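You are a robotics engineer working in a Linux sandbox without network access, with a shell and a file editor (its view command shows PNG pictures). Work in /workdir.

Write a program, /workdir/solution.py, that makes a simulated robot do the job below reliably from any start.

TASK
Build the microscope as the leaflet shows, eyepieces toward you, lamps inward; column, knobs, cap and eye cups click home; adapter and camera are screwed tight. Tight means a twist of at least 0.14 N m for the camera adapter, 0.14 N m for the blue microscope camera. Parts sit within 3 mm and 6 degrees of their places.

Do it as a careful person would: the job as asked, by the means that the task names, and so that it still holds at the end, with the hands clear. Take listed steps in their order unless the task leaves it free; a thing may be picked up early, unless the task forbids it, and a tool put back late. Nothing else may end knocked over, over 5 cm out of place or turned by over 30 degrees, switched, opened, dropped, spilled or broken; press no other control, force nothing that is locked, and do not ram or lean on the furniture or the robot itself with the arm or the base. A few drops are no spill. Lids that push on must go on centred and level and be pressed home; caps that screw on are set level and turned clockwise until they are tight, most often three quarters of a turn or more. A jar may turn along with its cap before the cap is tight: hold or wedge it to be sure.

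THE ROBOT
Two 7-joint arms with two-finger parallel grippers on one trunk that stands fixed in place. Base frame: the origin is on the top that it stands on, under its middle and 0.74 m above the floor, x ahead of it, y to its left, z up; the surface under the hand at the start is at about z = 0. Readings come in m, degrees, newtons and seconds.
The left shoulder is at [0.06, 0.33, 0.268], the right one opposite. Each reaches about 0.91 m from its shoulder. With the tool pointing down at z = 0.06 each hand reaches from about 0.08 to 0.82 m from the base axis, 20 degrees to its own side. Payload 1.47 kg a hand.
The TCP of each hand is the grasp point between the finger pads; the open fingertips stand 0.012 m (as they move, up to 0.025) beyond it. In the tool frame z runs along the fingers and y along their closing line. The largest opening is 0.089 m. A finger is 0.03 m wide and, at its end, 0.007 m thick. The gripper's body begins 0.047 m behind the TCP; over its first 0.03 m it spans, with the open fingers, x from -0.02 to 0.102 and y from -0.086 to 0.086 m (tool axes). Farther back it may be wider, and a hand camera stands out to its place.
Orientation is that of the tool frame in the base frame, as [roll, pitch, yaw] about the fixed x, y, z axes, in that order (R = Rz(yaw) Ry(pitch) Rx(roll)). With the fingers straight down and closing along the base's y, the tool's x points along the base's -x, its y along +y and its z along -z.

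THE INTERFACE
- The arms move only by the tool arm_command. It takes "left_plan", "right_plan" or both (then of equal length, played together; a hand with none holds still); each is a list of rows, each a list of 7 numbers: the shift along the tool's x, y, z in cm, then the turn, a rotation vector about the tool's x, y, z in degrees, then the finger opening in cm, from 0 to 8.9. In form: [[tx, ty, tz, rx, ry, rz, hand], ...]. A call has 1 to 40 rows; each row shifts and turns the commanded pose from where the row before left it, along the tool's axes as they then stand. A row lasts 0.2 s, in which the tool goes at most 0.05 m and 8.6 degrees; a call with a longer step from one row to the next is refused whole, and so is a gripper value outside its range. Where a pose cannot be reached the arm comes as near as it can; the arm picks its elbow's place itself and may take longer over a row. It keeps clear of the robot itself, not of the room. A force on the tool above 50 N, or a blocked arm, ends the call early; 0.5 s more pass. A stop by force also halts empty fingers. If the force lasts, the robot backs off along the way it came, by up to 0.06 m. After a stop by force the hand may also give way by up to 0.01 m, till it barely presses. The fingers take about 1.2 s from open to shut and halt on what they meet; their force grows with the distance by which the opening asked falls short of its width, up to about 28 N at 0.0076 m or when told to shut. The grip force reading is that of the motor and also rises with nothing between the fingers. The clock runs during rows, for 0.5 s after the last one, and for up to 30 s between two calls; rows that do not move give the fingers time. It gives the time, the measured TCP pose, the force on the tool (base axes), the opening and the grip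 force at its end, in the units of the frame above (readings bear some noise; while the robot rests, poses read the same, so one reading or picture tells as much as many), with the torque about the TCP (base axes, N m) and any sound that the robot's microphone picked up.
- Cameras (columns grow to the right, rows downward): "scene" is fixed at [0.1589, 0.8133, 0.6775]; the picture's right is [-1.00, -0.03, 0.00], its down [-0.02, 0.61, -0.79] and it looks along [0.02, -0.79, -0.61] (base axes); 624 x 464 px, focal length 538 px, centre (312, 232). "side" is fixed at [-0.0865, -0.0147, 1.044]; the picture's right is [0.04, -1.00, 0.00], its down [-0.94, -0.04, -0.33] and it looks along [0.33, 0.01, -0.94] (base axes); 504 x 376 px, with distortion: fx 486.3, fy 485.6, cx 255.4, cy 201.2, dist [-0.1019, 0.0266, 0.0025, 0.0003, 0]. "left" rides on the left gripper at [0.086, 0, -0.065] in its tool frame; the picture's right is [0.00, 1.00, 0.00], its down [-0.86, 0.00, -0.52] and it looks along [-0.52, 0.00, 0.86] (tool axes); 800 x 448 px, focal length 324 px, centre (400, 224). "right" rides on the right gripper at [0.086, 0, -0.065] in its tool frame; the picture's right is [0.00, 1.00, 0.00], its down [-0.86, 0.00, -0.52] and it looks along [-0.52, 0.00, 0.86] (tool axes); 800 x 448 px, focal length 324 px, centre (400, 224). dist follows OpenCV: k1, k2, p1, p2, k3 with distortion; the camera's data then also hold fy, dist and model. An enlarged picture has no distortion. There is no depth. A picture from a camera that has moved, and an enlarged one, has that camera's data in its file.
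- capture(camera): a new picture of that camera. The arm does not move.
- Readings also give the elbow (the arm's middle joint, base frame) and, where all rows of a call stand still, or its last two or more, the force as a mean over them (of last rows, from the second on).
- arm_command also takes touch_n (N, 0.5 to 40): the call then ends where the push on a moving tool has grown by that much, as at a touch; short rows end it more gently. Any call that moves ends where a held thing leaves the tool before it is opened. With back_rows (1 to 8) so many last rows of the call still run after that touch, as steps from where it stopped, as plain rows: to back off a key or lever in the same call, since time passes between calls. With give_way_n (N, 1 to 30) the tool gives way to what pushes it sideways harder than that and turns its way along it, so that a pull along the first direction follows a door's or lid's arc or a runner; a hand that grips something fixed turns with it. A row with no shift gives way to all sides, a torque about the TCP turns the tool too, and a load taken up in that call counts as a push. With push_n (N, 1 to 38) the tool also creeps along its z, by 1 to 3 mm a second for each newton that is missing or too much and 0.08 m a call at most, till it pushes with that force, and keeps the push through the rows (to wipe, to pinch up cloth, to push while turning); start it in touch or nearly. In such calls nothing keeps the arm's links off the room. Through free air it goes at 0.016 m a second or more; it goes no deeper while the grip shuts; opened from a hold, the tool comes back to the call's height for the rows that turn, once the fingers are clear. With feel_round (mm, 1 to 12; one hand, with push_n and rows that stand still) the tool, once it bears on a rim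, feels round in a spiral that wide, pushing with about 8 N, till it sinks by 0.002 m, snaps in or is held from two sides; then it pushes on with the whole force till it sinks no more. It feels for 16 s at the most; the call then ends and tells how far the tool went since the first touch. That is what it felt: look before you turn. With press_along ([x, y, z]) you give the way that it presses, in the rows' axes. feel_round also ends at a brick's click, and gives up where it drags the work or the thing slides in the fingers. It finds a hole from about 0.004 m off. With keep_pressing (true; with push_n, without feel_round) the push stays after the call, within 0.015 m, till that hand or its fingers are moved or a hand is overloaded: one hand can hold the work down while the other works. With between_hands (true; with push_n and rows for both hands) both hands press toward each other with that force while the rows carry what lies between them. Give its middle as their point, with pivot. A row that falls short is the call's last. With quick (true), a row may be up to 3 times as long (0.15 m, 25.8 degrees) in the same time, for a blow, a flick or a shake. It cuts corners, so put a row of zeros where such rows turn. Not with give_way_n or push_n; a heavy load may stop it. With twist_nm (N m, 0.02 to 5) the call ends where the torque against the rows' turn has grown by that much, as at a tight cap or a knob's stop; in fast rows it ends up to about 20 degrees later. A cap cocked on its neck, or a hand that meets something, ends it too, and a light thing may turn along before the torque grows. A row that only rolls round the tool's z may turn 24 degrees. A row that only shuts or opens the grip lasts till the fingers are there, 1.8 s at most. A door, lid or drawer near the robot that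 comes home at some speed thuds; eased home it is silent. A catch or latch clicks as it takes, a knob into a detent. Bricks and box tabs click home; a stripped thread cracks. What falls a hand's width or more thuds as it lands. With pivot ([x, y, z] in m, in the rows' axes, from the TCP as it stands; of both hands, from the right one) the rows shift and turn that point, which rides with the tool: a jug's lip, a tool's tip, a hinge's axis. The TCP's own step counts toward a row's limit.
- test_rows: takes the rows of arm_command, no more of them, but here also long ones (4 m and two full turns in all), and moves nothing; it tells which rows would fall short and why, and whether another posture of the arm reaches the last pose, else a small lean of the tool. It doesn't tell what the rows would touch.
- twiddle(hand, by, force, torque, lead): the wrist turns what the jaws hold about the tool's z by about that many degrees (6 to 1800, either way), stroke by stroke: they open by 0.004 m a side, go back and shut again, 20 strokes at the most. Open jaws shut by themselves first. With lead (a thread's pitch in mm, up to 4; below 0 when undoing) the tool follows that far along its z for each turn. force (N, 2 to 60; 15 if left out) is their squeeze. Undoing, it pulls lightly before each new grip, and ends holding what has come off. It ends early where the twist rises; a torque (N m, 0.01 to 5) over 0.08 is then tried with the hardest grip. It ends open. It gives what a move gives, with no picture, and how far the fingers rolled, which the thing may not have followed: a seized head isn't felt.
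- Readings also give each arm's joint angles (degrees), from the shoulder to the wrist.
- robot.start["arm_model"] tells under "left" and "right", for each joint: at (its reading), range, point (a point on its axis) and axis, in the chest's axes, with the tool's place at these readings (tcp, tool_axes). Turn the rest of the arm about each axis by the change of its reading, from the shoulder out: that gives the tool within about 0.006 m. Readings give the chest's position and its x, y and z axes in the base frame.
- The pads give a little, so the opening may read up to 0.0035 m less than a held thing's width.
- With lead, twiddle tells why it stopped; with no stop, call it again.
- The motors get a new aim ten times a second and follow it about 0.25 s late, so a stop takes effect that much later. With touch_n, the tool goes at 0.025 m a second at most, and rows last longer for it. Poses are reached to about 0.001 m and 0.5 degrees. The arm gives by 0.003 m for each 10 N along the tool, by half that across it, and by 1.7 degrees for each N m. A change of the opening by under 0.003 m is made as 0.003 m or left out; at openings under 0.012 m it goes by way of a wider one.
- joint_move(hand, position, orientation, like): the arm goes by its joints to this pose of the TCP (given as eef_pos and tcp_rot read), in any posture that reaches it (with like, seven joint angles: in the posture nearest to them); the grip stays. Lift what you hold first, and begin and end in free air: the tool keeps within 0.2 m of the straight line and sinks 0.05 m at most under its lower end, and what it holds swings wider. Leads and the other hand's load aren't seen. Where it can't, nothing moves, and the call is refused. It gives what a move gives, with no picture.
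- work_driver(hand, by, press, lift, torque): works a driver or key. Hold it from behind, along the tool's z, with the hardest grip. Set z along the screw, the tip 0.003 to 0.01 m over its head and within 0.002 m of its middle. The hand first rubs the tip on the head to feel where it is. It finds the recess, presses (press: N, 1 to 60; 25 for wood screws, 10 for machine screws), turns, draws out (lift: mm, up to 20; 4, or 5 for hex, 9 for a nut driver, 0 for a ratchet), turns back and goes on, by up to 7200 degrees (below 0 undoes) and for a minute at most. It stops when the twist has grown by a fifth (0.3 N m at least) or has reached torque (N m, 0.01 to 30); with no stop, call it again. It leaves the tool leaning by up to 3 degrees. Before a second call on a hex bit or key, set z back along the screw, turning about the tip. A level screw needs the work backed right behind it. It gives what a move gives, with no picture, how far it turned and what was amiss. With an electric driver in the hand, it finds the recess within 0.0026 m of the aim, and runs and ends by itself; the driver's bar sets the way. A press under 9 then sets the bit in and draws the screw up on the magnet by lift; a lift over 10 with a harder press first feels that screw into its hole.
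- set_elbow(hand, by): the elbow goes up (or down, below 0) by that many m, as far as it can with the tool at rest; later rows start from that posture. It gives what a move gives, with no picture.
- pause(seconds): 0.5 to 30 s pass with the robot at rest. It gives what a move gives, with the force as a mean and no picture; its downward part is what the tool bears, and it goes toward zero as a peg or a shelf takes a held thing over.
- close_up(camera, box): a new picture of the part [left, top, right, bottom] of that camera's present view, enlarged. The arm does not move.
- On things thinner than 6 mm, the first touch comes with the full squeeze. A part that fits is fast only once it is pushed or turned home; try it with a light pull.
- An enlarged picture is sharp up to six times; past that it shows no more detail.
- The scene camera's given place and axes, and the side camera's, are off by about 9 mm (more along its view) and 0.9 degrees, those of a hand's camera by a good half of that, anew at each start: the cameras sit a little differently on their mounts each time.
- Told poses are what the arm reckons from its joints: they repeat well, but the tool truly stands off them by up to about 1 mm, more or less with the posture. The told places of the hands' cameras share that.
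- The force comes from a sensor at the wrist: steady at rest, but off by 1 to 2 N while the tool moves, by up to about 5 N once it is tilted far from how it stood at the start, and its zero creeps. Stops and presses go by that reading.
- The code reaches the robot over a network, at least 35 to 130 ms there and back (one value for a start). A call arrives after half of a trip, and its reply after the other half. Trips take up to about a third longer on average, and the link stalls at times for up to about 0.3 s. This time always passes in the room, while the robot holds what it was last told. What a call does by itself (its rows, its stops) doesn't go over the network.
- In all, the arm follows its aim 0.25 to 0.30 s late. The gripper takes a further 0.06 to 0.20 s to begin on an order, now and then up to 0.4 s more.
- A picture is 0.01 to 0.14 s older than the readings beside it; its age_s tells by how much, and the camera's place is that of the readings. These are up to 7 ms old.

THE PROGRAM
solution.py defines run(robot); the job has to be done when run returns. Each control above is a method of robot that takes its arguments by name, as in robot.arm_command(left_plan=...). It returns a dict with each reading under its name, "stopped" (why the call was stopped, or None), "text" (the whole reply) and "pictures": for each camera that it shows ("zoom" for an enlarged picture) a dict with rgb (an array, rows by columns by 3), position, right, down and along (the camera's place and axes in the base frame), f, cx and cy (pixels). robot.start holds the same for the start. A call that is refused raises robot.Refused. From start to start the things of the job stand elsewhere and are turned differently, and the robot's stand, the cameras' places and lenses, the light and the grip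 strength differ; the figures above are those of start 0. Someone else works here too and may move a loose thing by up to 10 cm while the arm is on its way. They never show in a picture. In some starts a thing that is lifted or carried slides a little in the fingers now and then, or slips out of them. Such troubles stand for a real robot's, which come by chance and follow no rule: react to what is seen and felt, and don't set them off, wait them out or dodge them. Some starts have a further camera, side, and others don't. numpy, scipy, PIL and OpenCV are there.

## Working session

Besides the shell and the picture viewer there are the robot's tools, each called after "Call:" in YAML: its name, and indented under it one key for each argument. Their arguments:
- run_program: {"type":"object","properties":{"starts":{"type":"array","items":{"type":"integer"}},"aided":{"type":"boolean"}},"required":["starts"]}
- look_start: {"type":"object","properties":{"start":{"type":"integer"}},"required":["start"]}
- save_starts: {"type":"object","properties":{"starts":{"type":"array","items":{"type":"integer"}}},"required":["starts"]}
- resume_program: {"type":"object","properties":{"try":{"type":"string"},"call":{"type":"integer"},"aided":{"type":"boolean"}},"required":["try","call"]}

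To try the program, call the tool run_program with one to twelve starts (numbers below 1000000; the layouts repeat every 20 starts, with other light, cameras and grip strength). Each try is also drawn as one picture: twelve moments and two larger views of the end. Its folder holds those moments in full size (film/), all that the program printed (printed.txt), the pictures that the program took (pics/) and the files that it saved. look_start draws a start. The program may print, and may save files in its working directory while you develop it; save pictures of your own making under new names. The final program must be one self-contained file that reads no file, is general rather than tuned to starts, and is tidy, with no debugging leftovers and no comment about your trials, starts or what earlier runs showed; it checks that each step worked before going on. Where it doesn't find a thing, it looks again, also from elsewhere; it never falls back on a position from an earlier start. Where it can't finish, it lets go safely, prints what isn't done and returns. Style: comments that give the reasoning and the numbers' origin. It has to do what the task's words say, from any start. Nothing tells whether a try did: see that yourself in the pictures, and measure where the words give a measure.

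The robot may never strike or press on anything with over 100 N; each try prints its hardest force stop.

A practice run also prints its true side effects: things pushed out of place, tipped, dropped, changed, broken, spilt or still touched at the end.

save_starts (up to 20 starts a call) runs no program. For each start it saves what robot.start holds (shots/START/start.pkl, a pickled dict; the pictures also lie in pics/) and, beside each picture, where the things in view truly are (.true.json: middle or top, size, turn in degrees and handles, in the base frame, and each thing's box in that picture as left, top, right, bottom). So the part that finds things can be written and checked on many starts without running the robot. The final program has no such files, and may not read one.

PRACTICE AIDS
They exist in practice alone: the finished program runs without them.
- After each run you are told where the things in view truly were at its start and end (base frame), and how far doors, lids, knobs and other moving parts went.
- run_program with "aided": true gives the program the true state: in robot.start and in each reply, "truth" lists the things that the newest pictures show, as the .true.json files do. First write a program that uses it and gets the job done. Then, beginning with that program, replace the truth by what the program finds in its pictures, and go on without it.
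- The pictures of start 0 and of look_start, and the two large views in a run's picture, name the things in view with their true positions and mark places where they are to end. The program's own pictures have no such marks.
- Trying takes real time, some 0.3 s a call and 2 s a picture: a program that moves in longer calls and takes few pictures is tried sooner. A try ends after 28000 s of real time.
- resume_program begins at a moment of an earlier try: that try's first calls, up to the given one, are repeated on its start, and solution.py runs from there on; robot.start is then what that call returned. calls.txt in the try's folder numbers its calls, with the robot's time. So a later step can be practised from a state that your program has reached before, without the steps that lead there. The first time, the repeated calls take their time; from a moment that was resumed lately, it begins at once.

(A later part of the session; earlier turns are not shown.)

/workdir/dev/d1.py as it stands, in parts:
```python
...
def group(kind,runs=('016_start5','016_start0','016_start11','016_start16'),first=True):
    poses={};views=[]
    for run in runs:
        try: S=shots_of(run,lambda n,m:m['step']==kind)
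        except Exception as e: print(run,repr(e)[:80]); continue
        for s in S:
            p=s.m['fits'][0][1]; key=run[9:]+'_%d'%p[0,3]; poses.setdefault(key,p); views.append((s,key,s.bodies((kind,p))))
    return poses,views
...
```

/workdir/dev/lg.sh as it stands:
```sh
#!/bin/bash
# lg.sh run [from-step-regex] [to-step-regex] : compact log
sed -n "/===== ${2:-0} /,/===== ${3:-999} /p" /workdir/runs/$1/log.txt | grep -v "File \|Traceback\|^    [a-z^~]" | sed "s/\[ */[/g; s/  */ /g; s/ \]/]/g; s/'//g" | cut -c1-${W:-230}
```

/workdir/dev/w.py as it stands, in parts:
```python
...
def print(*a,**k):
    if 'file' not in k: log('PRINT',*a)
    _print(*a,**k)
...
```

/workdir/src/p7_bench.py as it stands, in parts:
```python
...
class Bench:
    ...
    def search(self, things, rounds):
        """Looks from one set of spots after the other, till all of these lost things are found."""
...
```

View /workdir/runs/030_start7/film.png

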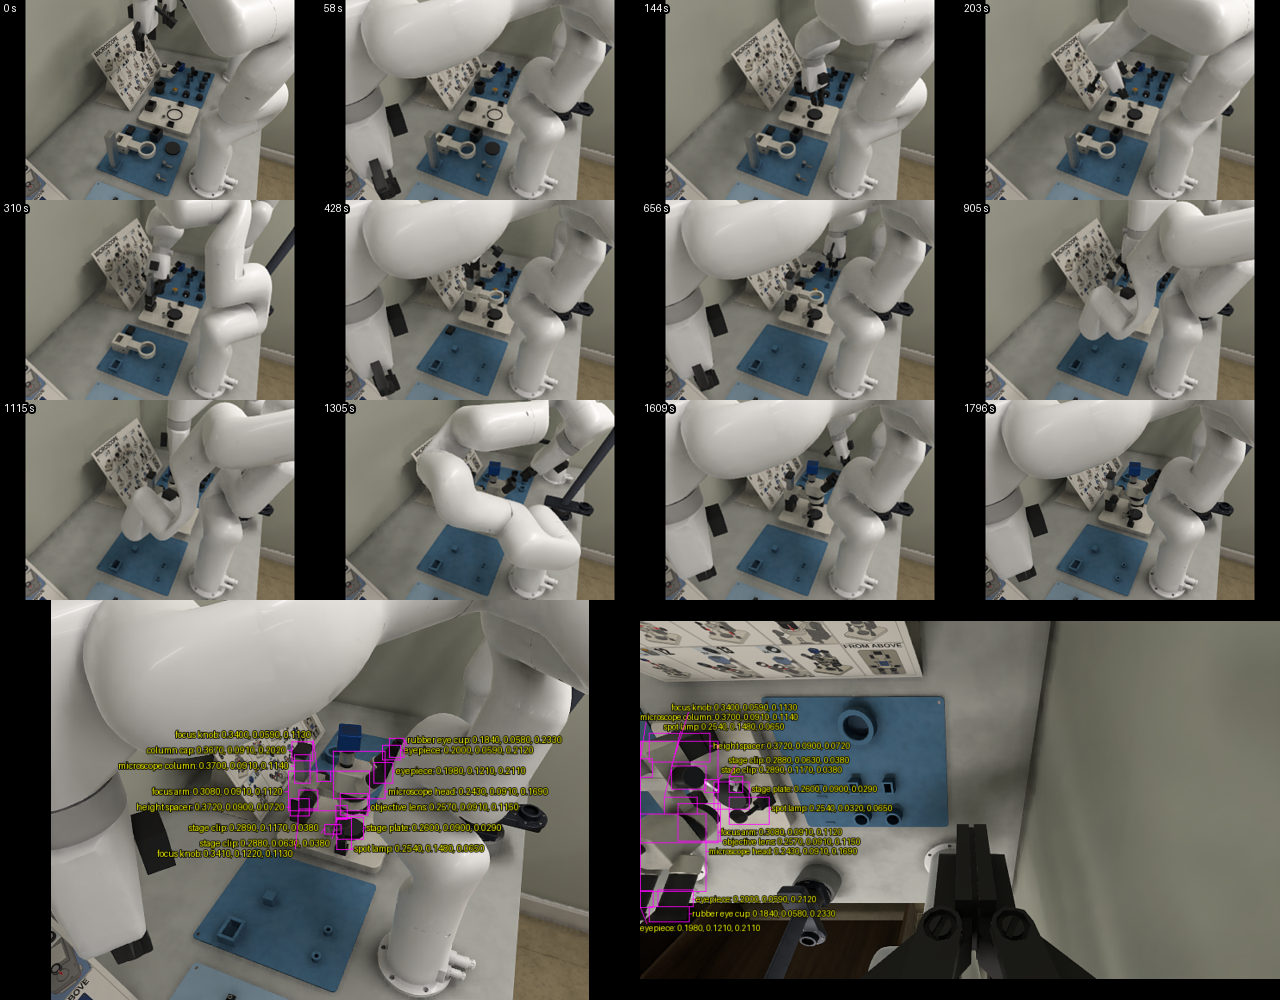

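```bash
cd /workdir && W=200 bash dev/lg.sh 030_start1 11 99 | awk '($1>=400 && $1<=425)' ; echo; W=200 bash dev/lg.sh 030_start3 17 99 | awk '($1>=600 && $1<=626)'; grep -l "left the tool" runs/*/log.txt; grep -h -B3 "left the tool" runs/0[12]*/log.txt | cut -c1-200 | head -20
```

```text
402 ===== 11 objective real 1398
402 CHOSE right lean 0 w 58 yaw 30 turn 0 0.3s
403 r 1 t742 p [254.2 28.5 168.9] y-90 F [0.2 0.8 0.3] M [-0.1, 0.04, 0.0] w72.0 
404 r swing t745 p [318.6 -10.2 249.7] y-30 F [-0.3 0.9 0.] M [-0.12, -0.03, 0.0] w72.0 q [51 -12 0 126 0 66 81] 
405 r swing t747 p [382.1 -49.1 136.3] y30 F [-0.1 0.7 0.3] M [-0.09, 0.0, 0.01] w72.0 q [49 -1 -8 134 0 47 11] [LIKE [41. -1. 0. 134. -0. 47. 11.]]
406 SEE objective lens [406] True met [0.97] moved [0.1 0.8 0.5 0. -0. -0.] at [381. -49.6 4.5 0. -0. 0.3]
407 r 16 {touch_n: 6} t751 p [380.8 -49.8 66.4] y30 F [0.1 0.7 0.4] M [-0.09, 0.01, 0.01] w72.0 
408 SEE objective lens [408] True met [0.97] moved [-0.4 -0.1 -0.1 0. -0. 0.] at [380.6 -49.7 4.4 0. -0. 0.3]
408 SEE objective lens [406, 408] True met [0.97] moved [0.3 0.1 0.2 0. -0. 0.] at [381. -49.5 4.6 0. -0. 0.3]
409 r 1 t753 p [381. -49.8 66.7] y30 F [-0.2 0.8 0.3] M [-0.11, -0.03, 0.01] w58.0 
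410 r 4 {touch_n: 25} t755 p [380.5 -50.5 74.7] y30 F [0.2 0.6 -1.2] M [-0.07, 0.03, 0.01] w58.0 
411 r 4 t757 p [380.8 -50.2 115.3] y30 F [0. 0.9 0.3] M [-0.12, 0.0, 0.0] w42.0 [stopped in row 4 (right hand): the held thing left the tool; the commanded pose is now the measured one]
411 PRINT The objective: it slipped out of the fingers.
412 r swing t760 p [400.9 -79.1 280.7] y-90 F [-0.2 1.3 0.2] M [-0.14, -0.03, 0.02] w0.0 q [54 7 -6 100 -20 96 140] [LIKE [48. 7. 0. 101. -20. 96. 140.]]
414 r swing t762 p [342.5 -10.7 279.9] y-90 F [0.2 1.4 0.1] M [-0.15, 0.02, -0.02] w0.0 q [59 11 -1 95 -16 101 149] 
416 r swing t765 p [400.3 59.7 280.1] y-90 F [-0.1 1.2 0.] M [-0.14, -0.03, 0.01] w0.0 q [58 32 -2 65 -16 109 145] 
417 FIND objective lens [] [(0.28, 0.57)]
418 r swing t770 p [430.5 -359.9 400.6] y-0 F [-0.1 0.5 0.1] M [-0.07, -0.01, 0.0] w0.0 q [-4 -19 0 108 0 91 -4] 
419 l swing t773 p [340. 360.1 279.4] y90 F [-0.4 0. 0.5] M [-0.07, -0.06, -0.05] w40.0 q [20 -36 -1 143 -30 85 115] 
421 l swing t774 p [270.9 269.8 279.7] y90 F [-0.4 0.2 0.7] M [-0.1, -0.06, -0.05] w40.0 q [39 -38 3 143 -22 96 132] 
423 l swing t776 p [340.6 179.8 280.2] y90 F [-0.5 0.1 0.7] M [-0.1, -0.08, -0.06] w40.0 q [45 -15 0 125 -21 93 138] 
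425 l swing t778 p [269.7 80. 279.6] y90 F [-0.2 0.1 0.6] M [-0.09, -0.02, -0.03] w40.0 q [60 -7 2 116 -14 98 152] 

607 ===== 17 left eye cup real 2670
607 CHOSE right lean 24 w 36 yaw 0 turn 330 10.6s
608 l swing t1232 p [227.1 339. 390.] y-77 F [0.1 -0.4 -0.6] M [0.07, 0.0, 0.02] w41.6 q [27 -58 0 134 -19 109 -56] 
609 l swing t1235 p [300.3 620.7 389.8] y50 F [0.4 -1.2 0.5] M [0.18, 0.05, 0.01] w41.6 q [-49 -18 -1 109 0 89 0] 
610 l 4 t1236 p [300.3 619.4 350.] y50 F [0.2 -0.7 0.1] M [0.09, 0.01, 0.01] w41.6 
611 r 1 t1237 p [430.4 -359.8 400.4] y-0 F [0.6 -0.6 0.] M [0.1, 0.09, 0.01] w50.0 
612 r swing t1239 p [269.6 -279.3 104.3] y-0 F [0.2 -0.6 0.2] M [0.1, -0.01, -0.05] w50.0 q [-9 -19 19 156 10 66 2] 
613 SEE eye cup [613] True met [0.89] moved [-1. 0.8 0.4 -0. -0. -0.] at [259.2 -278.6 4.4 -0. -0. 0.]
614 r 16 {touch_n: 6} t1244 p [268. -278.2 34.8] y0 F [0.3 -0.5 -0.2] M [0.08, 0.02, -0.04] w50.0 
615 SEE eye cup [615] True met [0.97] moved [-0.2 -0.1 0.1 -0. -0. 0.] at [259. -278.8 4.5 -0. -0. 0.]
615 SEE eye cup [613, 615] True met [0.93] moved [0.4 0.1 0.1 -0. -0. 0.] at [259.4 -278.7 4.6 -0. -0. 0.]
616 r 1 t1245 p [268.2 -278.4 35.] y0 F [0.2 -0.6 0.7] M [0.08, 0.01, -0.03] w33.6 
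617 r 4 {touch_n: 25} t1247 p [268. -278.6 42.3] y0 F [0.2 -0.5 1.7] M [0.13, 0.03, -0.08] w34.9 [stopped in row 4 (right hand): the held thing left the tool; the commanded pose is now the measured on
617 PRINT The left eye cup: it slipped out of the fingers.
618 r 5 t1249 p [269.7 -279.2 104.6] y0 F [0.6 -0.6 -0.1] M [0.09, 0.06, -0.05] w33.6 
619 r swing t1252 p [308.4 -259.9 280.] y-90 F [0.2 -0.5 -0.3] M [0.06, 0.03, 0.0] w33.6 q [13 -34 20 139 -16 88 121] 
621 r swing t1254 p [230.6 -238.4 279.8] y-90 F [0.4 -0.9 0.4] M [0.18, 0.06, -0.01] w33.6 q [-3 -56 40 144 3 95 109] 
623 r swing t1256 p [370. -202.7 321.1] y-87 F [0.3 -0.7 -0.4] M [0.1, 0.04, -0.01] w33.6 q [12 -19 21 121 -15 91 120] 
624 r swing t1258 p [308.2 -167.8 279.7] y-90 F [0.5 -0.8 0.2] M [0.14, 0.06, -0.02] w33.6 q [47 -17 3 127 -19 95 142] 
625 FIND eye cup [] [(0.23, 0.43), (0.19, 0.46), (0.22, 0.33)]
626 r swing t1263 p [430.5 -359.6 480.4] y0 F [0.4 -0.7 -0.3] M [0.11, 0.05, 0.01] w33.6 q [-3 -13 -1 89 0 105 -4] 
runs/026_start0/log.txt
runs/028_start0/log.txt
runs/029_start0/log.txt
runs/030_start1/log.txt
runs/030_start3/log.txt
runs/030_start7/log.txt
519    r 17 {'touch_n': 6} t1150 p [ 274.9 -288.    34.9] y-0 F [-0.3 -0.6 -0.8] M [0.1, 0.01, -0.01] w50.0   
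520 SEE eye cup [520] True met [0.85, 0.84, 0.84, 0.49, 0.49] moved [ 0.3 -0.1  0.   0.  -0.  -0. ] at [ 265.6 -287.9    4.8    0.    -0.     0.1]
520 SEE eye cup [518, 520] True met [0.87] moved [-0.3  0.1 -0.1  0.   0.  -0. ] at [ 265.3 -287.8    4.7    0.     0.     0.1]
521    r 1  t1152 p [ 275.3 -287.9   35.2] y-0 F [-0.4 -0.5 -0.2] M [0.08, -0.01, 0.01] w33.3   ['stopped in row 1 (right hand): the held thing left the tool; the commanded pose is now the measured on
--
543 SEE eye cup [543] True met [0.86] moved [ 0.  -0.2  0.4 -0.  -0.  -0. ] at [ 266.3 -287.5    5.2    0.1    0.1    0. ]
543 SEE eye cup [541, 543] True met [0.89] moved [ 0.3 -0.1  0.1 -0.  -0.   0. ] at [ 266.6 -287.6    5.3    0.1    0.1    0. ]
544    r 3  t1200 p [ 275.1 -291.5   34.9] y-30 F [-0.7 -1.  -0.2] M [0.15, -0.08, -0.05] w51.1   
545    r 1  t1201 p [ 274.9 -292.7   34.8] y-30 F [-0.5 -1.   0.2] M [0.13, -0.09, -0.03] w33.3   ['stopped in row 1 (right hand): the held thing left the tool; the commanded pose is now the measured 
--
597 SEE eye cup [597] True met [0.83, 0.82, 0.83, 0.6, 0.51] moved [-0.1 -0.4  0.2 -0.  -0.  -0.1] at [ 265.6 -287.     5.1    0.5    0.1   -0.6]
597 SEE eye cup [595, 597] True met [0.84, 0.84, 0.84, 0.85, 0.42] moved [ 0.5  0.5  0.2 -0.  -0.  -0.4] at [ 266.1 -286.5    5.3    0.5    0.1   -1. ]
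598    r 3  t1296 p [ 275.1 -281.6   35.3] y29 F [-0.3 -0.4 -0.8] M [0.04, 0.01, 0.01] w48.3   
599    r 1  t1298 p [ 274.4 -281.7   35.8] y29 F [-0.1 -0.5 -0.7] M [0.05, 0.02, 0.0] w33.6   ['stopped in row 1 (right hand): the held thing left the tool; the commanded pose is now the measured one'
--
536    out off [0.2 0.5 1.6]
537    r 11 {'touch_n': 8} t1177 p [188.5 114.3 257.7] y-26 F [-4.1  0.   6.5] M [0.06, -0.02, 0.02] w34.7   
538    r 14 {'touch_n': 12} t1181 p [195.7 113.9 247.8] y-26 F [-4.3  0.5  5.4] M [0.05, -0.05, 0.01] w34.3   
539    r 17 {'touch_n': 17} t1184 p [205.1 113.8 234.5] y-26 F [-2.3  0.7  3.2] M [0.04, -0.09, 0.01] w33.9   ['stopped in row 15 (right hand): the held thing left the tool; the commanded pose is now 
--
```

View /workdir/runs/030_start1/film.png

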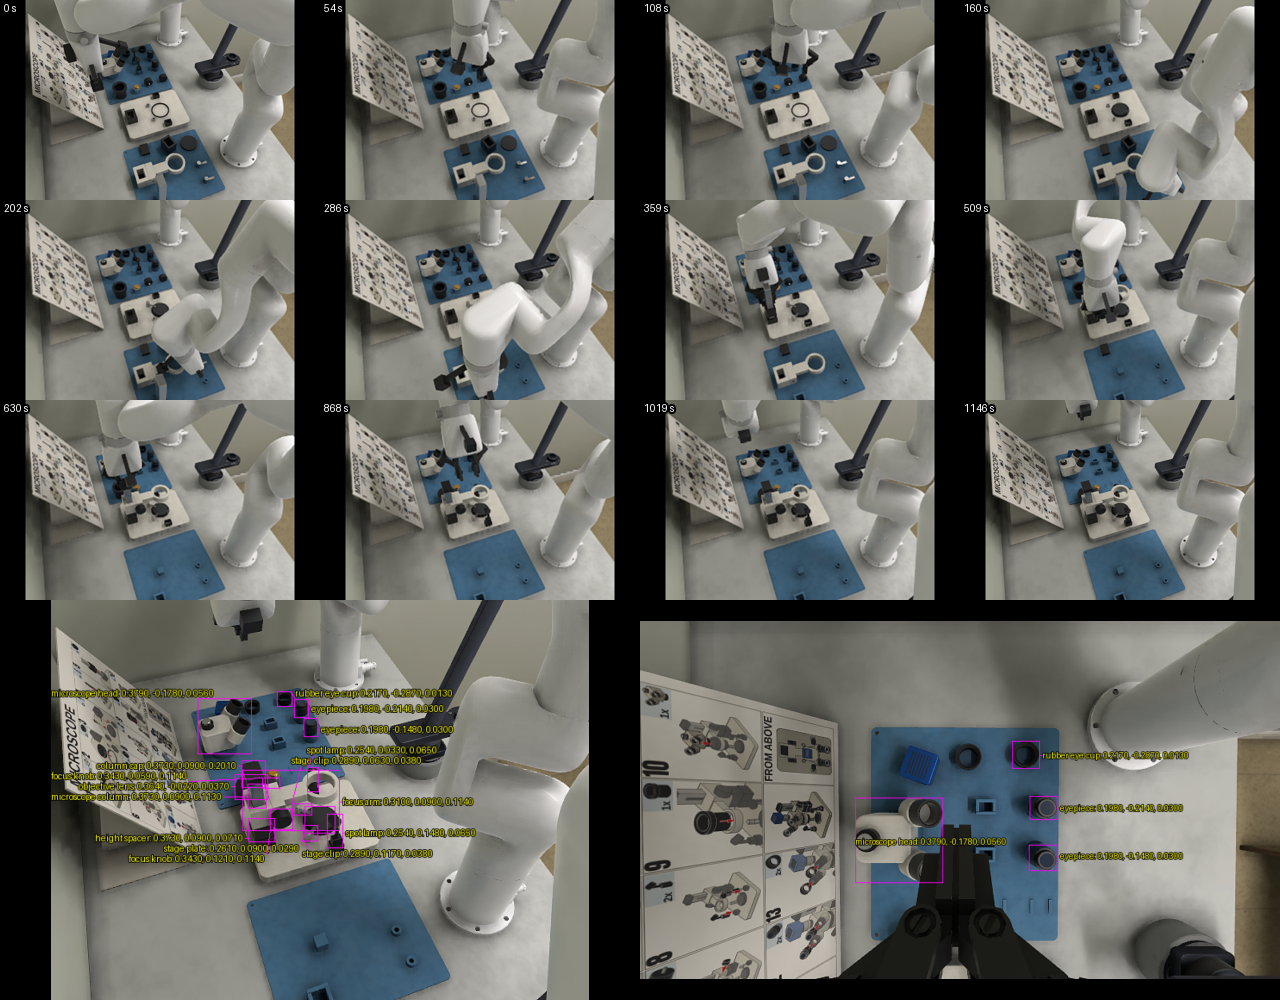

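```bash
cd /workdir && ls runs/030_start1/pics | awk -F_ '$1>=405 && $1<=418' ; python3 - <<'E'
import cv2,glob,numpy as np
fs=[f for f in sorted(glob.glob('/workdir/runs/030_start1/pics/*.png')) if 412<=int(f.split('/')[-1].split('_')[0])<=418]
print(fs)
ims=[cv2.resize(cv2.imread(f)[60:400,200:620],None,fx=1.3,fy=1.3) for f in fs[:3]]
cv2.imwrite('/workdir/pics/a.png',np.hstack(ims))
E
```

```text
407_zoom.json
407_zoom.png
417_zoom.json
417_zoom.png
['/workdir/runs/030_start1/pics/417_zoom.png']
```

View /workdir/pics/a.png

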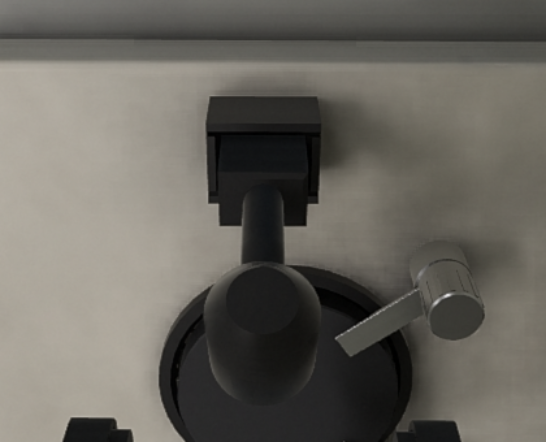

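```bash
cd /workdir && cat dev/off.py dev/v.py; python3 dev/v.py 030_start1 413 415 raw
```

```text
"""offline: load saved shots"""
import pickle,time,json,glob,os,sys
for f in('p1_frames','p2_shapes','p3_kit','p4_arm','p5_vision','p6_search'): exec(open(f'/workdir/src/{f}.py').read())
np.set_printoptions(suppress=True,linewidth=200,precision=2)
CAL={'left':np.array([-0.592, -1.092, 8.14, 0.417, -0.067, 0.08]),'right':np.array([4.872, -4.027, 5.565, 0.172, -0.309, -0.26])}
class FH:
    def __init__(s,n,w,m): s.name,s.width,s.mount,s.part,s.focal,s.half=n,w,m,None,324,np.array([400,224])
def load(f,hand=None,width=88.9):
    d=json.load(open(f+'.json')); d['rgb']=cv2.imread(f+'.png')[...,::-1]; n=d.get('hand',hand)
    s=Shot(d,FH(n,d.get('width',width),np.array(d['mount']) if 'mount' in d else MOUNT@twist(CAL[n]))); s.rgb=d['rgb']; s.name=os.path.basename(f); s.d=d; return s
def overlay(shot,items,others=(),g=.6):
    im=(255*(shot.rgb/255.)**g).astype('u1').copy()
    for k,(m,p) in enumerate(items):
        q=inv(shot.camera)@p; P,_=shot.outline(m,q,[*others,*[x for x in items if x[1] is not p and x[0].solids]])
        for u in shot.pixels(apply(q,P)): cv2.circle(im,tuple(np.round(u*16).astype(int)),18,[(255,40,0),(0,255,0),(255,0,255),(255,255,0)][k%4],-1,cv2.LINE_AA,4)
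    cv2.putText(im,shot.name,(4,14),0,.5,(255,255,0)); return im
def sheet(ims,out='/workdir/pics/a.png',cols=2,sc=1):
    ims=[cv2.resize(i,None,fx=sc,fy=sc,interpolation=cv2.INTER_AREA) for i in ims]; H=max(i.shape[0] for i in ims); W=max(i.shape[1] for i in ims)
    ims=[np.pad(i,((0,H-i.shape[0]),(0,W-i.shape[1]),(0,0))) for i in ims]
    while len(ims)%cols: ims.append(ims[0]*0)
    cv2.imwrite(out,np.vstack([np.hstack(ims[i:i+cols]) for i in range(0,len(ims),cols)])[...,::-1])

KINDS={k.name:k for k in KIT}
def shots_of(run,want=lambda n,m:True):
    M=pickle.load(open(f'/workdir/runs/{run}/meta.pkl','rb')); o=[]
    FS=sorted([f for f in glob.glob(f'/workdir/runs/{run}/pics/*.json') if '/000_' not in f and 'true' not in f],key=lambda f:int(os.path.basename(f).split('_')[0]))[-len(M):]
    assert len(FS)==len(M),(len(FS),len(M))
    for (n,m),f in zip(M.items(),FS):
        if not want(n,m): continue
        f=f[:-5]; d=json.load(open(f+'.json')); d['rgb']=cv2.imread(f+'.png')[...,::-1]; h=FH(m['hand'],m['width'],m['mount'])
        if m['held']: h.part=type('T',(),dict(kind=KINDS[m['held'][0]])); h.hold=m['held'][1]
        s=Shot(d,h); s.rgb=d['rgb']; s.name='%s %d %s'%(run[:3]+run[9:],n,m['step']); s.m=m; s.n=n; s.bodies=lambda but,m=m:[(KINDS[k].model,p) for k,p in m['things'] if not(k==but[0] and norm(p[:3,3]-but[1][:3,3])<15)]; o.append(s)
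    return o
"""v.py run n1 n2 ... : overlay of the fits on these shots"""
exec(open('/workdir/dev/off.py').read())
a=sys.argv[1:]; ims=[]; raw='raw' in a; crop='crop' in a
for x in a:
    if x in('raw','crop'): continue
    if not x.isdigit(): run=x; continue
    for s in shots_of(run,lambda n,m:n==int(x)):
        fits=dict(s.m['fits']); im=overlay(s,[] if raw else [(KINDS[k].model,p) for k,p in fits.items()],[(KINDS[k].model,p) for k,p in s.m['things'] if not(k in fits and norm(p[:3,3]-fits[k][:3,3])<15)]); ims.append(im[:,130:670] if crop else im)
sheet(ims,cols=3 if crop else 2)
```

View /workdir/pics/a.png

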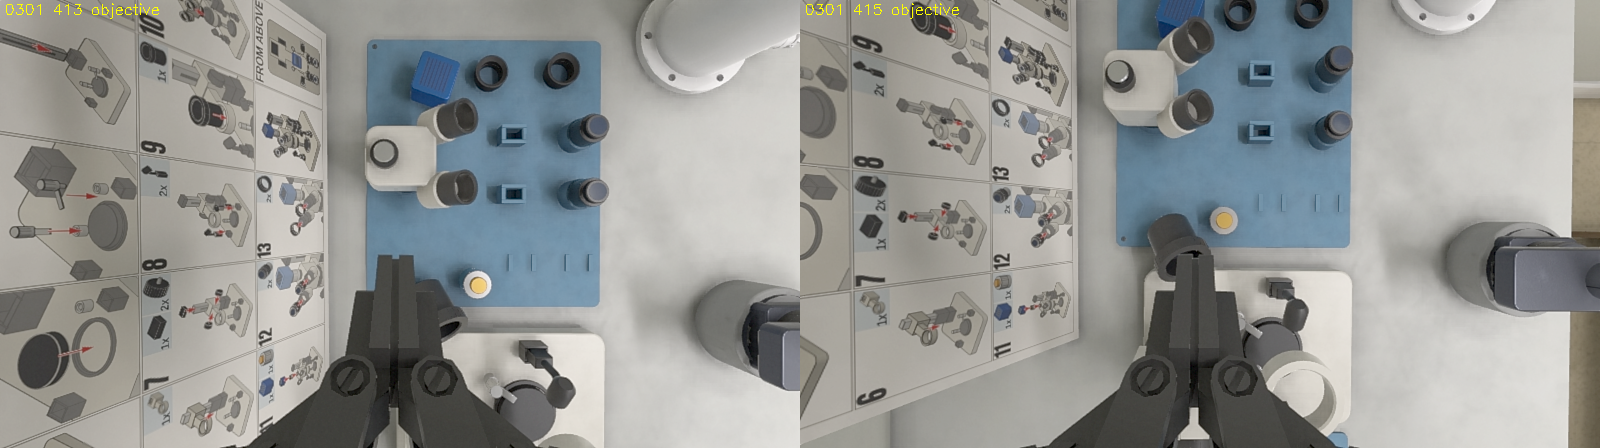

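```bash
cd /workdir && for d in runs/0*; do f=$d/log.txt; [ -f $f ] || continue; n=$(grep -c "'touch_n': 25" $f); s=$(grep -c "left the tool" $f); r=$(grep -c resumed $f); h=$(grep HOLD $f | python3 -c "
import sys,re
o=[]
for l in sys.stdin:
    m=re.search(r'moved \[(.*?)\]',l)
    if m:
        v=[float(x) for x in m.group(1).split()]
        if len(v)==6 and (max(map(abs,v[:3]))>2.5 or max(map(abs,v[3:]))>4): o.append((l.split()[0],v))
print(o)"); echo "$d lifts=$n left=$s resumed=$r $h" | cut -c1-220; done
```

```text
runs/016_start0 lifts=0 left=0 resumed=0 []
runs/016_start11 lifts=0 left=0 resumed=0 []
runs/016_start16 lifts=0 left=0 resumed=0 []
runs/016_start5 lifts=0 left=0 resumed=0 []
runs/017_start0 lifts=0 left=0 resumed=0 []
runs/018_start0 lifts=0 left=0 resumed=0 []
runs/018_start1 lifts=0 left=0 resumed=0 []
runs/018_start2 lifts=0 left=0 resumed=0 []
runs/018_start3 lifts=0 left=0 resumed=0 []
runs/019_start0 lifts=6 left=0 resumed=0 []
runs/019_start1 lifts=4 left=0 resumed=0 [('56', [1.0, -0.1, 4.5, 0.4, 0.6, -0.1]), ('79', [-2.9, 0.0, 2.0, -0.0, 0.5, 0.0])]
runs/019_start2 lifts=0 left=0 resumed=0 []
runs/019_start3 lifts=1 left=0 resumed=0 []
runs/020_start0 lifts=10 left=0 resumed=1 []
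runs/021_start0 lifts=1 left=0 resumed=1 []
runs/022_start0 lifts=3 left=0 resumed=1 []
runs/023_start0 lifts=0 left=0 resumed=1 []
runs/024_start0 lifts=2 left=0 resumed=1 []
runs/025_start0 lifts=1 left=0 resumed=1 []
runs/026_start0 lifts=7 left=3 resumed=1 []
runs/027_start0 lifts=4 left=0 resumed=1 []
runs/028_start0 lifts=1 left=1 resumed=1 []
runs/029_start0 lifts=2 left=1 resumed=1 []
runs/030_start1 lifts=14 left=1 resumed=0 []
runs/030_start3 lifts=18 left=1 resumed=0 []
runs/030_start4 lifts=18 left=0 resumed=0 []
runs/030_start7 lifts=20 left=2 resumed=0 []
```

```bash
cd /workdir && W=130 bash dev/lg.sh 030_start1 | grep "HOLD\|=====" | sed 's/\[0\.[0-9]*, .*\] moved/[..] moved/' | paste -sd' ' | sed 's/ [0-9]* =====/\n/g' | cut -c1-200; W=170 bash dev/lg.sh 019_start1 | awk '($1>=46 && $1<=57) || ($1>=70 && $1<=80)'
```

```text
43 ===== 0 stage plate real 196 57 HOLD 57 [0.99] moved [-0.8 -0.1 0.1 -0. 0.8 -0.]
 1 right clip real 277 82 HOLD 82 [0.9] moved [-0.2 0.1 0.1 -0.1 -0.3 0.]
 2 left clip real 343 105 HOLD 105 [..] moved [-0.2 -0.4 0.6 0.4 -0.7 -0.1] 135 HOLD 135 [0.86] moved [-0.4 -0. 0.1 0. -0.2 -0.]
 3 column real 474 159 HOLD 159 [..] moved [-0.2 -0.1 0.2 -0.4 -0.1 0.]
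 4 spacer real 550 184 HOLD 184 [0.97] moved [-0.2 -0. 0.3 0. 0.1 0.1]
 5 focus arm real 638 209 HOLD 209 [0.85] moved [-0.4 0.2 0. 0. 0. 0.1] 238 HOLD 238 [..] moved [-0.3 0.1 0.5 0. -0.1 0.2]
 6 left knob real 905 265 HOLD 265 [..] moved [-0. 0. 1.9 -0. -2.9 -0.]
 7 right knob real 985 289 HOLD 289 [0.91] moved [-0.4 -0. 0.3 0. -1. -0.]
 8 column cap real 1123 339 HOLD 339 [0.94] moved [-0.5 -0. 0.2 -0. 0. 0.]
 9 left lamp real 1236 366 HOLD 366 [0.95] moved [-0.2 0. -0.1 0.2 -0. -0.]
 10 right lamp real 1310 392 HOLD 392 [0.87] moved [-0.1 0. 0.2 -0.1 -0.1 0.]
 11 objective real 1398  D.step=seat.name; save(J,i); log(=====,i,seat.name,real %.0f%(time.time()-t0)); J.do(seat)
46 SEE stage plate [46] True met [0.98] moved [-0.6 -0.7 -0.7 0. -0. 0.] at [210.4 248.8 3.7 -0. -0. 0.3]
47 l 18 {touch_n: 6} t115 p [208. 250.3 30.1] y-30 F [0. -0.2 0.2] M [0.02, -0.01, -0.01] w72.0 
48 SEE stage plate [48] True met [0.87] moved [-1.7 1.1 -0.1 -0. -0. -0.] at [208.6 249.9 3.6 -0. -0. 0.3]
48 SEE stage plate [46, 48] True met [0.86] moved [1.8 -1. 0.7 0. 0. 0.] at [210.4 248.9 4.3 -0. -0. 0.3]
49 l 3 t117 p [207.7 250.4 30.6] y-30 F [0. -0.2 0.2] M [0.03, -0.01, -0.02] w72.0 
50 l 1 t118 p [207.8 250.3 30.8] y-30 F [-0.1 -0.3 0.5] M [0.03, -0.02, -0.02] w57.6 
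51 l 4 {touch_n: 25} t120 p [207.5 250.6 39.] y-30 F [0. -0.2 -0.3] M [0.02, 0.0, -0.02] w57.6 
52 l 4 t122 p [207.9 250.7 78.4] y-30 F [0. -0.2 -0.4] M [0.04, 0.01, -0.01] w57.2 
53 l swing t123 p [258.8 91.8 144.2] y-30 F [0. -0.1 -0.1] M [0.02, -0.01, -0.02] w57.2 q [46 -10 1 141 6 67 14] 
54 SEE base [54] True met [0.89] moved [-0.5 -0.4 0.3 0. -0. -0.2] at [260.2 90.3 23.9 0. -0. 0.1]
55 l 17 {touch_n: 6} t127 p [256.9 91.9 72.9] y-30 F [-0.1 -0.2 -0.2] M [0.02, -0.02, -0.02] w57.2 
56 SEE base [54, 56] True met [0.9] moved [0.1 0. 0.3 -0. -0.1 0.] at [260.3 90.3 24.2 -0. -0.1 0.1]
56 HOLD 56 [0.25, 0.61, 0.9, 0.9] moved [1. -0.1 4.5 0.4 0.6 -0.1]
57 l 7 {touch_n: 5} t130 p [258.5 92.4 62.8] y-30 F [0. -0.4 0.] M [0.04, -0.03, -0.03] w57.2 
70 SEE stage clip [70] True met [0.86] moved [-1.4 -1.6 -0.3 -0.1 -0.5 -1.9] at [214.1 388.6 6. -0.1 -0.7 -1.6]
70 SEE stage clip [68, 70] True met [0.95] moved [2. 1.8 0.8 -0.1 0. 2.] at [216.2 390.4 6.8 -0.1 -0.6 0.4]
71 l 3 t174 p [223.8 394.8 47.] y30 F [0. -0.3 0.6] M [0.07, -0.02, -0.02] w27.2 
72 l 3 t175 p [224.3 395.8 46.9] y30 F [0. -0.5 0.7] M [0.1, -0.02, -0.02] w27.2 
73 l 1 t176 p [224.3 395.8 46.8] y30 F [0. -0.6 0.7] M [0.12, -0.02, -0.04] w12.8 
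74 l 6 {touch_n: 25} t178 p [223.8 395.6 63.] y30 F [0.2 -0.5 0.4] M [0.08, 0.01, -0.04] w12.8 
75 l 8 t180 p [223.6 395. 223.7] y30 F [-0.2 -0.2 0.3] M [0.04, -0.04, 0.0] w12.8 
76 l swing t183 p [308.3 55.2 164.2] y-5 F [-0.1 -0.3 0.5] M [0.03, -0.07, -0.03] w12.8 q [35 1 5 126 14 74 28] 
77 SEE base [77] True met [0.93] moved [-0.1 -0. -0.3 0. 0. 0.1] at [260.1 90.3 23.9 -0. -0.1 0.1]
78 l 18 {touch_n: 6} t187 p [306.6 56.2 91.3] y-5 F [-0.1 -0.5 0.7] M [0.06, -0.06, -0.04] w12.8 
79 SEE base [77, 79] True met [0.88] moved [-0.1 -0.1 -0.1 -0. -0. -0.] at [260. 90.2 23.7 -0. -0.1 0.1]
79 HOLD 79 [0.79, 0.92, 0.44, 0.34] moved [-2.9 0. 2. -0. 0.5 0.]
80 l 9 {touch_n: 5} t190 p [311.5 55.2 79.2] y-5 F [-0.1 -0.5 0.8] M [0.05, -0.06, -0.05] w12.8 
```

```bash
cd /workdir && python3 dev/v.py 030_start7 433 596 585 592 651 659; cat dev/k14.py
```

```text
exec(open('/workdir/dev/off.py').read())
S=[s for r in ('028_start0','027_start0') for s in shots_of(r,lambda n,m:n in(518,520))]
S=[s for s in S if any(k=='eye cup' for k,p in s.m['fits'])]
def M(p): return Model(Round(p[0],(0,p[2]),DARK,bore=12.5),Round(p[1],(p[2],p[3]),DARK,bore=13),Rim(p[4],p[3]),Rim(p[5],p[6]))
p=np.array([15.6,17.6,10.,18,16.3,12.6,14.5])
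def score(p):
    t=0
    for s in S:
        pose=dict(s.m['fits'])['eye cup']; m=M(p)
        q,met=refine(m,pose,[s],pose,(1,1,1,.3,.3,.01),reaches=(1.5,.7,.5))
        c=inv(s.camera)@q; pts,w=s.outline(m,c); sc=s.focal/np.median(apply(c,pts)[:,2])
        o,st=s.edges_near(s.pixels(apply(c,pts)),s.normals(c,pts,w),1.0*sc); t+=np.mean(st*np.exp(-(o/sc/.25)**2))
    return t
best=score(p); print(best)
for d in(.8,.4,.2,.1):
  for rep in range(2):
    for i in range(7):
        for sg in(1,-1):
            q=p.copy(); q[i]+=sg*d; v=score(q)
            if v>best: best,p=v,q
  print(p.round(2).tolist(),best)
ims=[]
for s in S[1:3]:
    pose=dict(s.m['fits'])['eye cup']; q,met=refine(M(p),pose,[s],pose,(1,1,1,.3,.3,.01)); print(met,untwist(q)); ims.append(overlay(s,[(M(p),q)],[]))
sheet(ims,cols=2)
```

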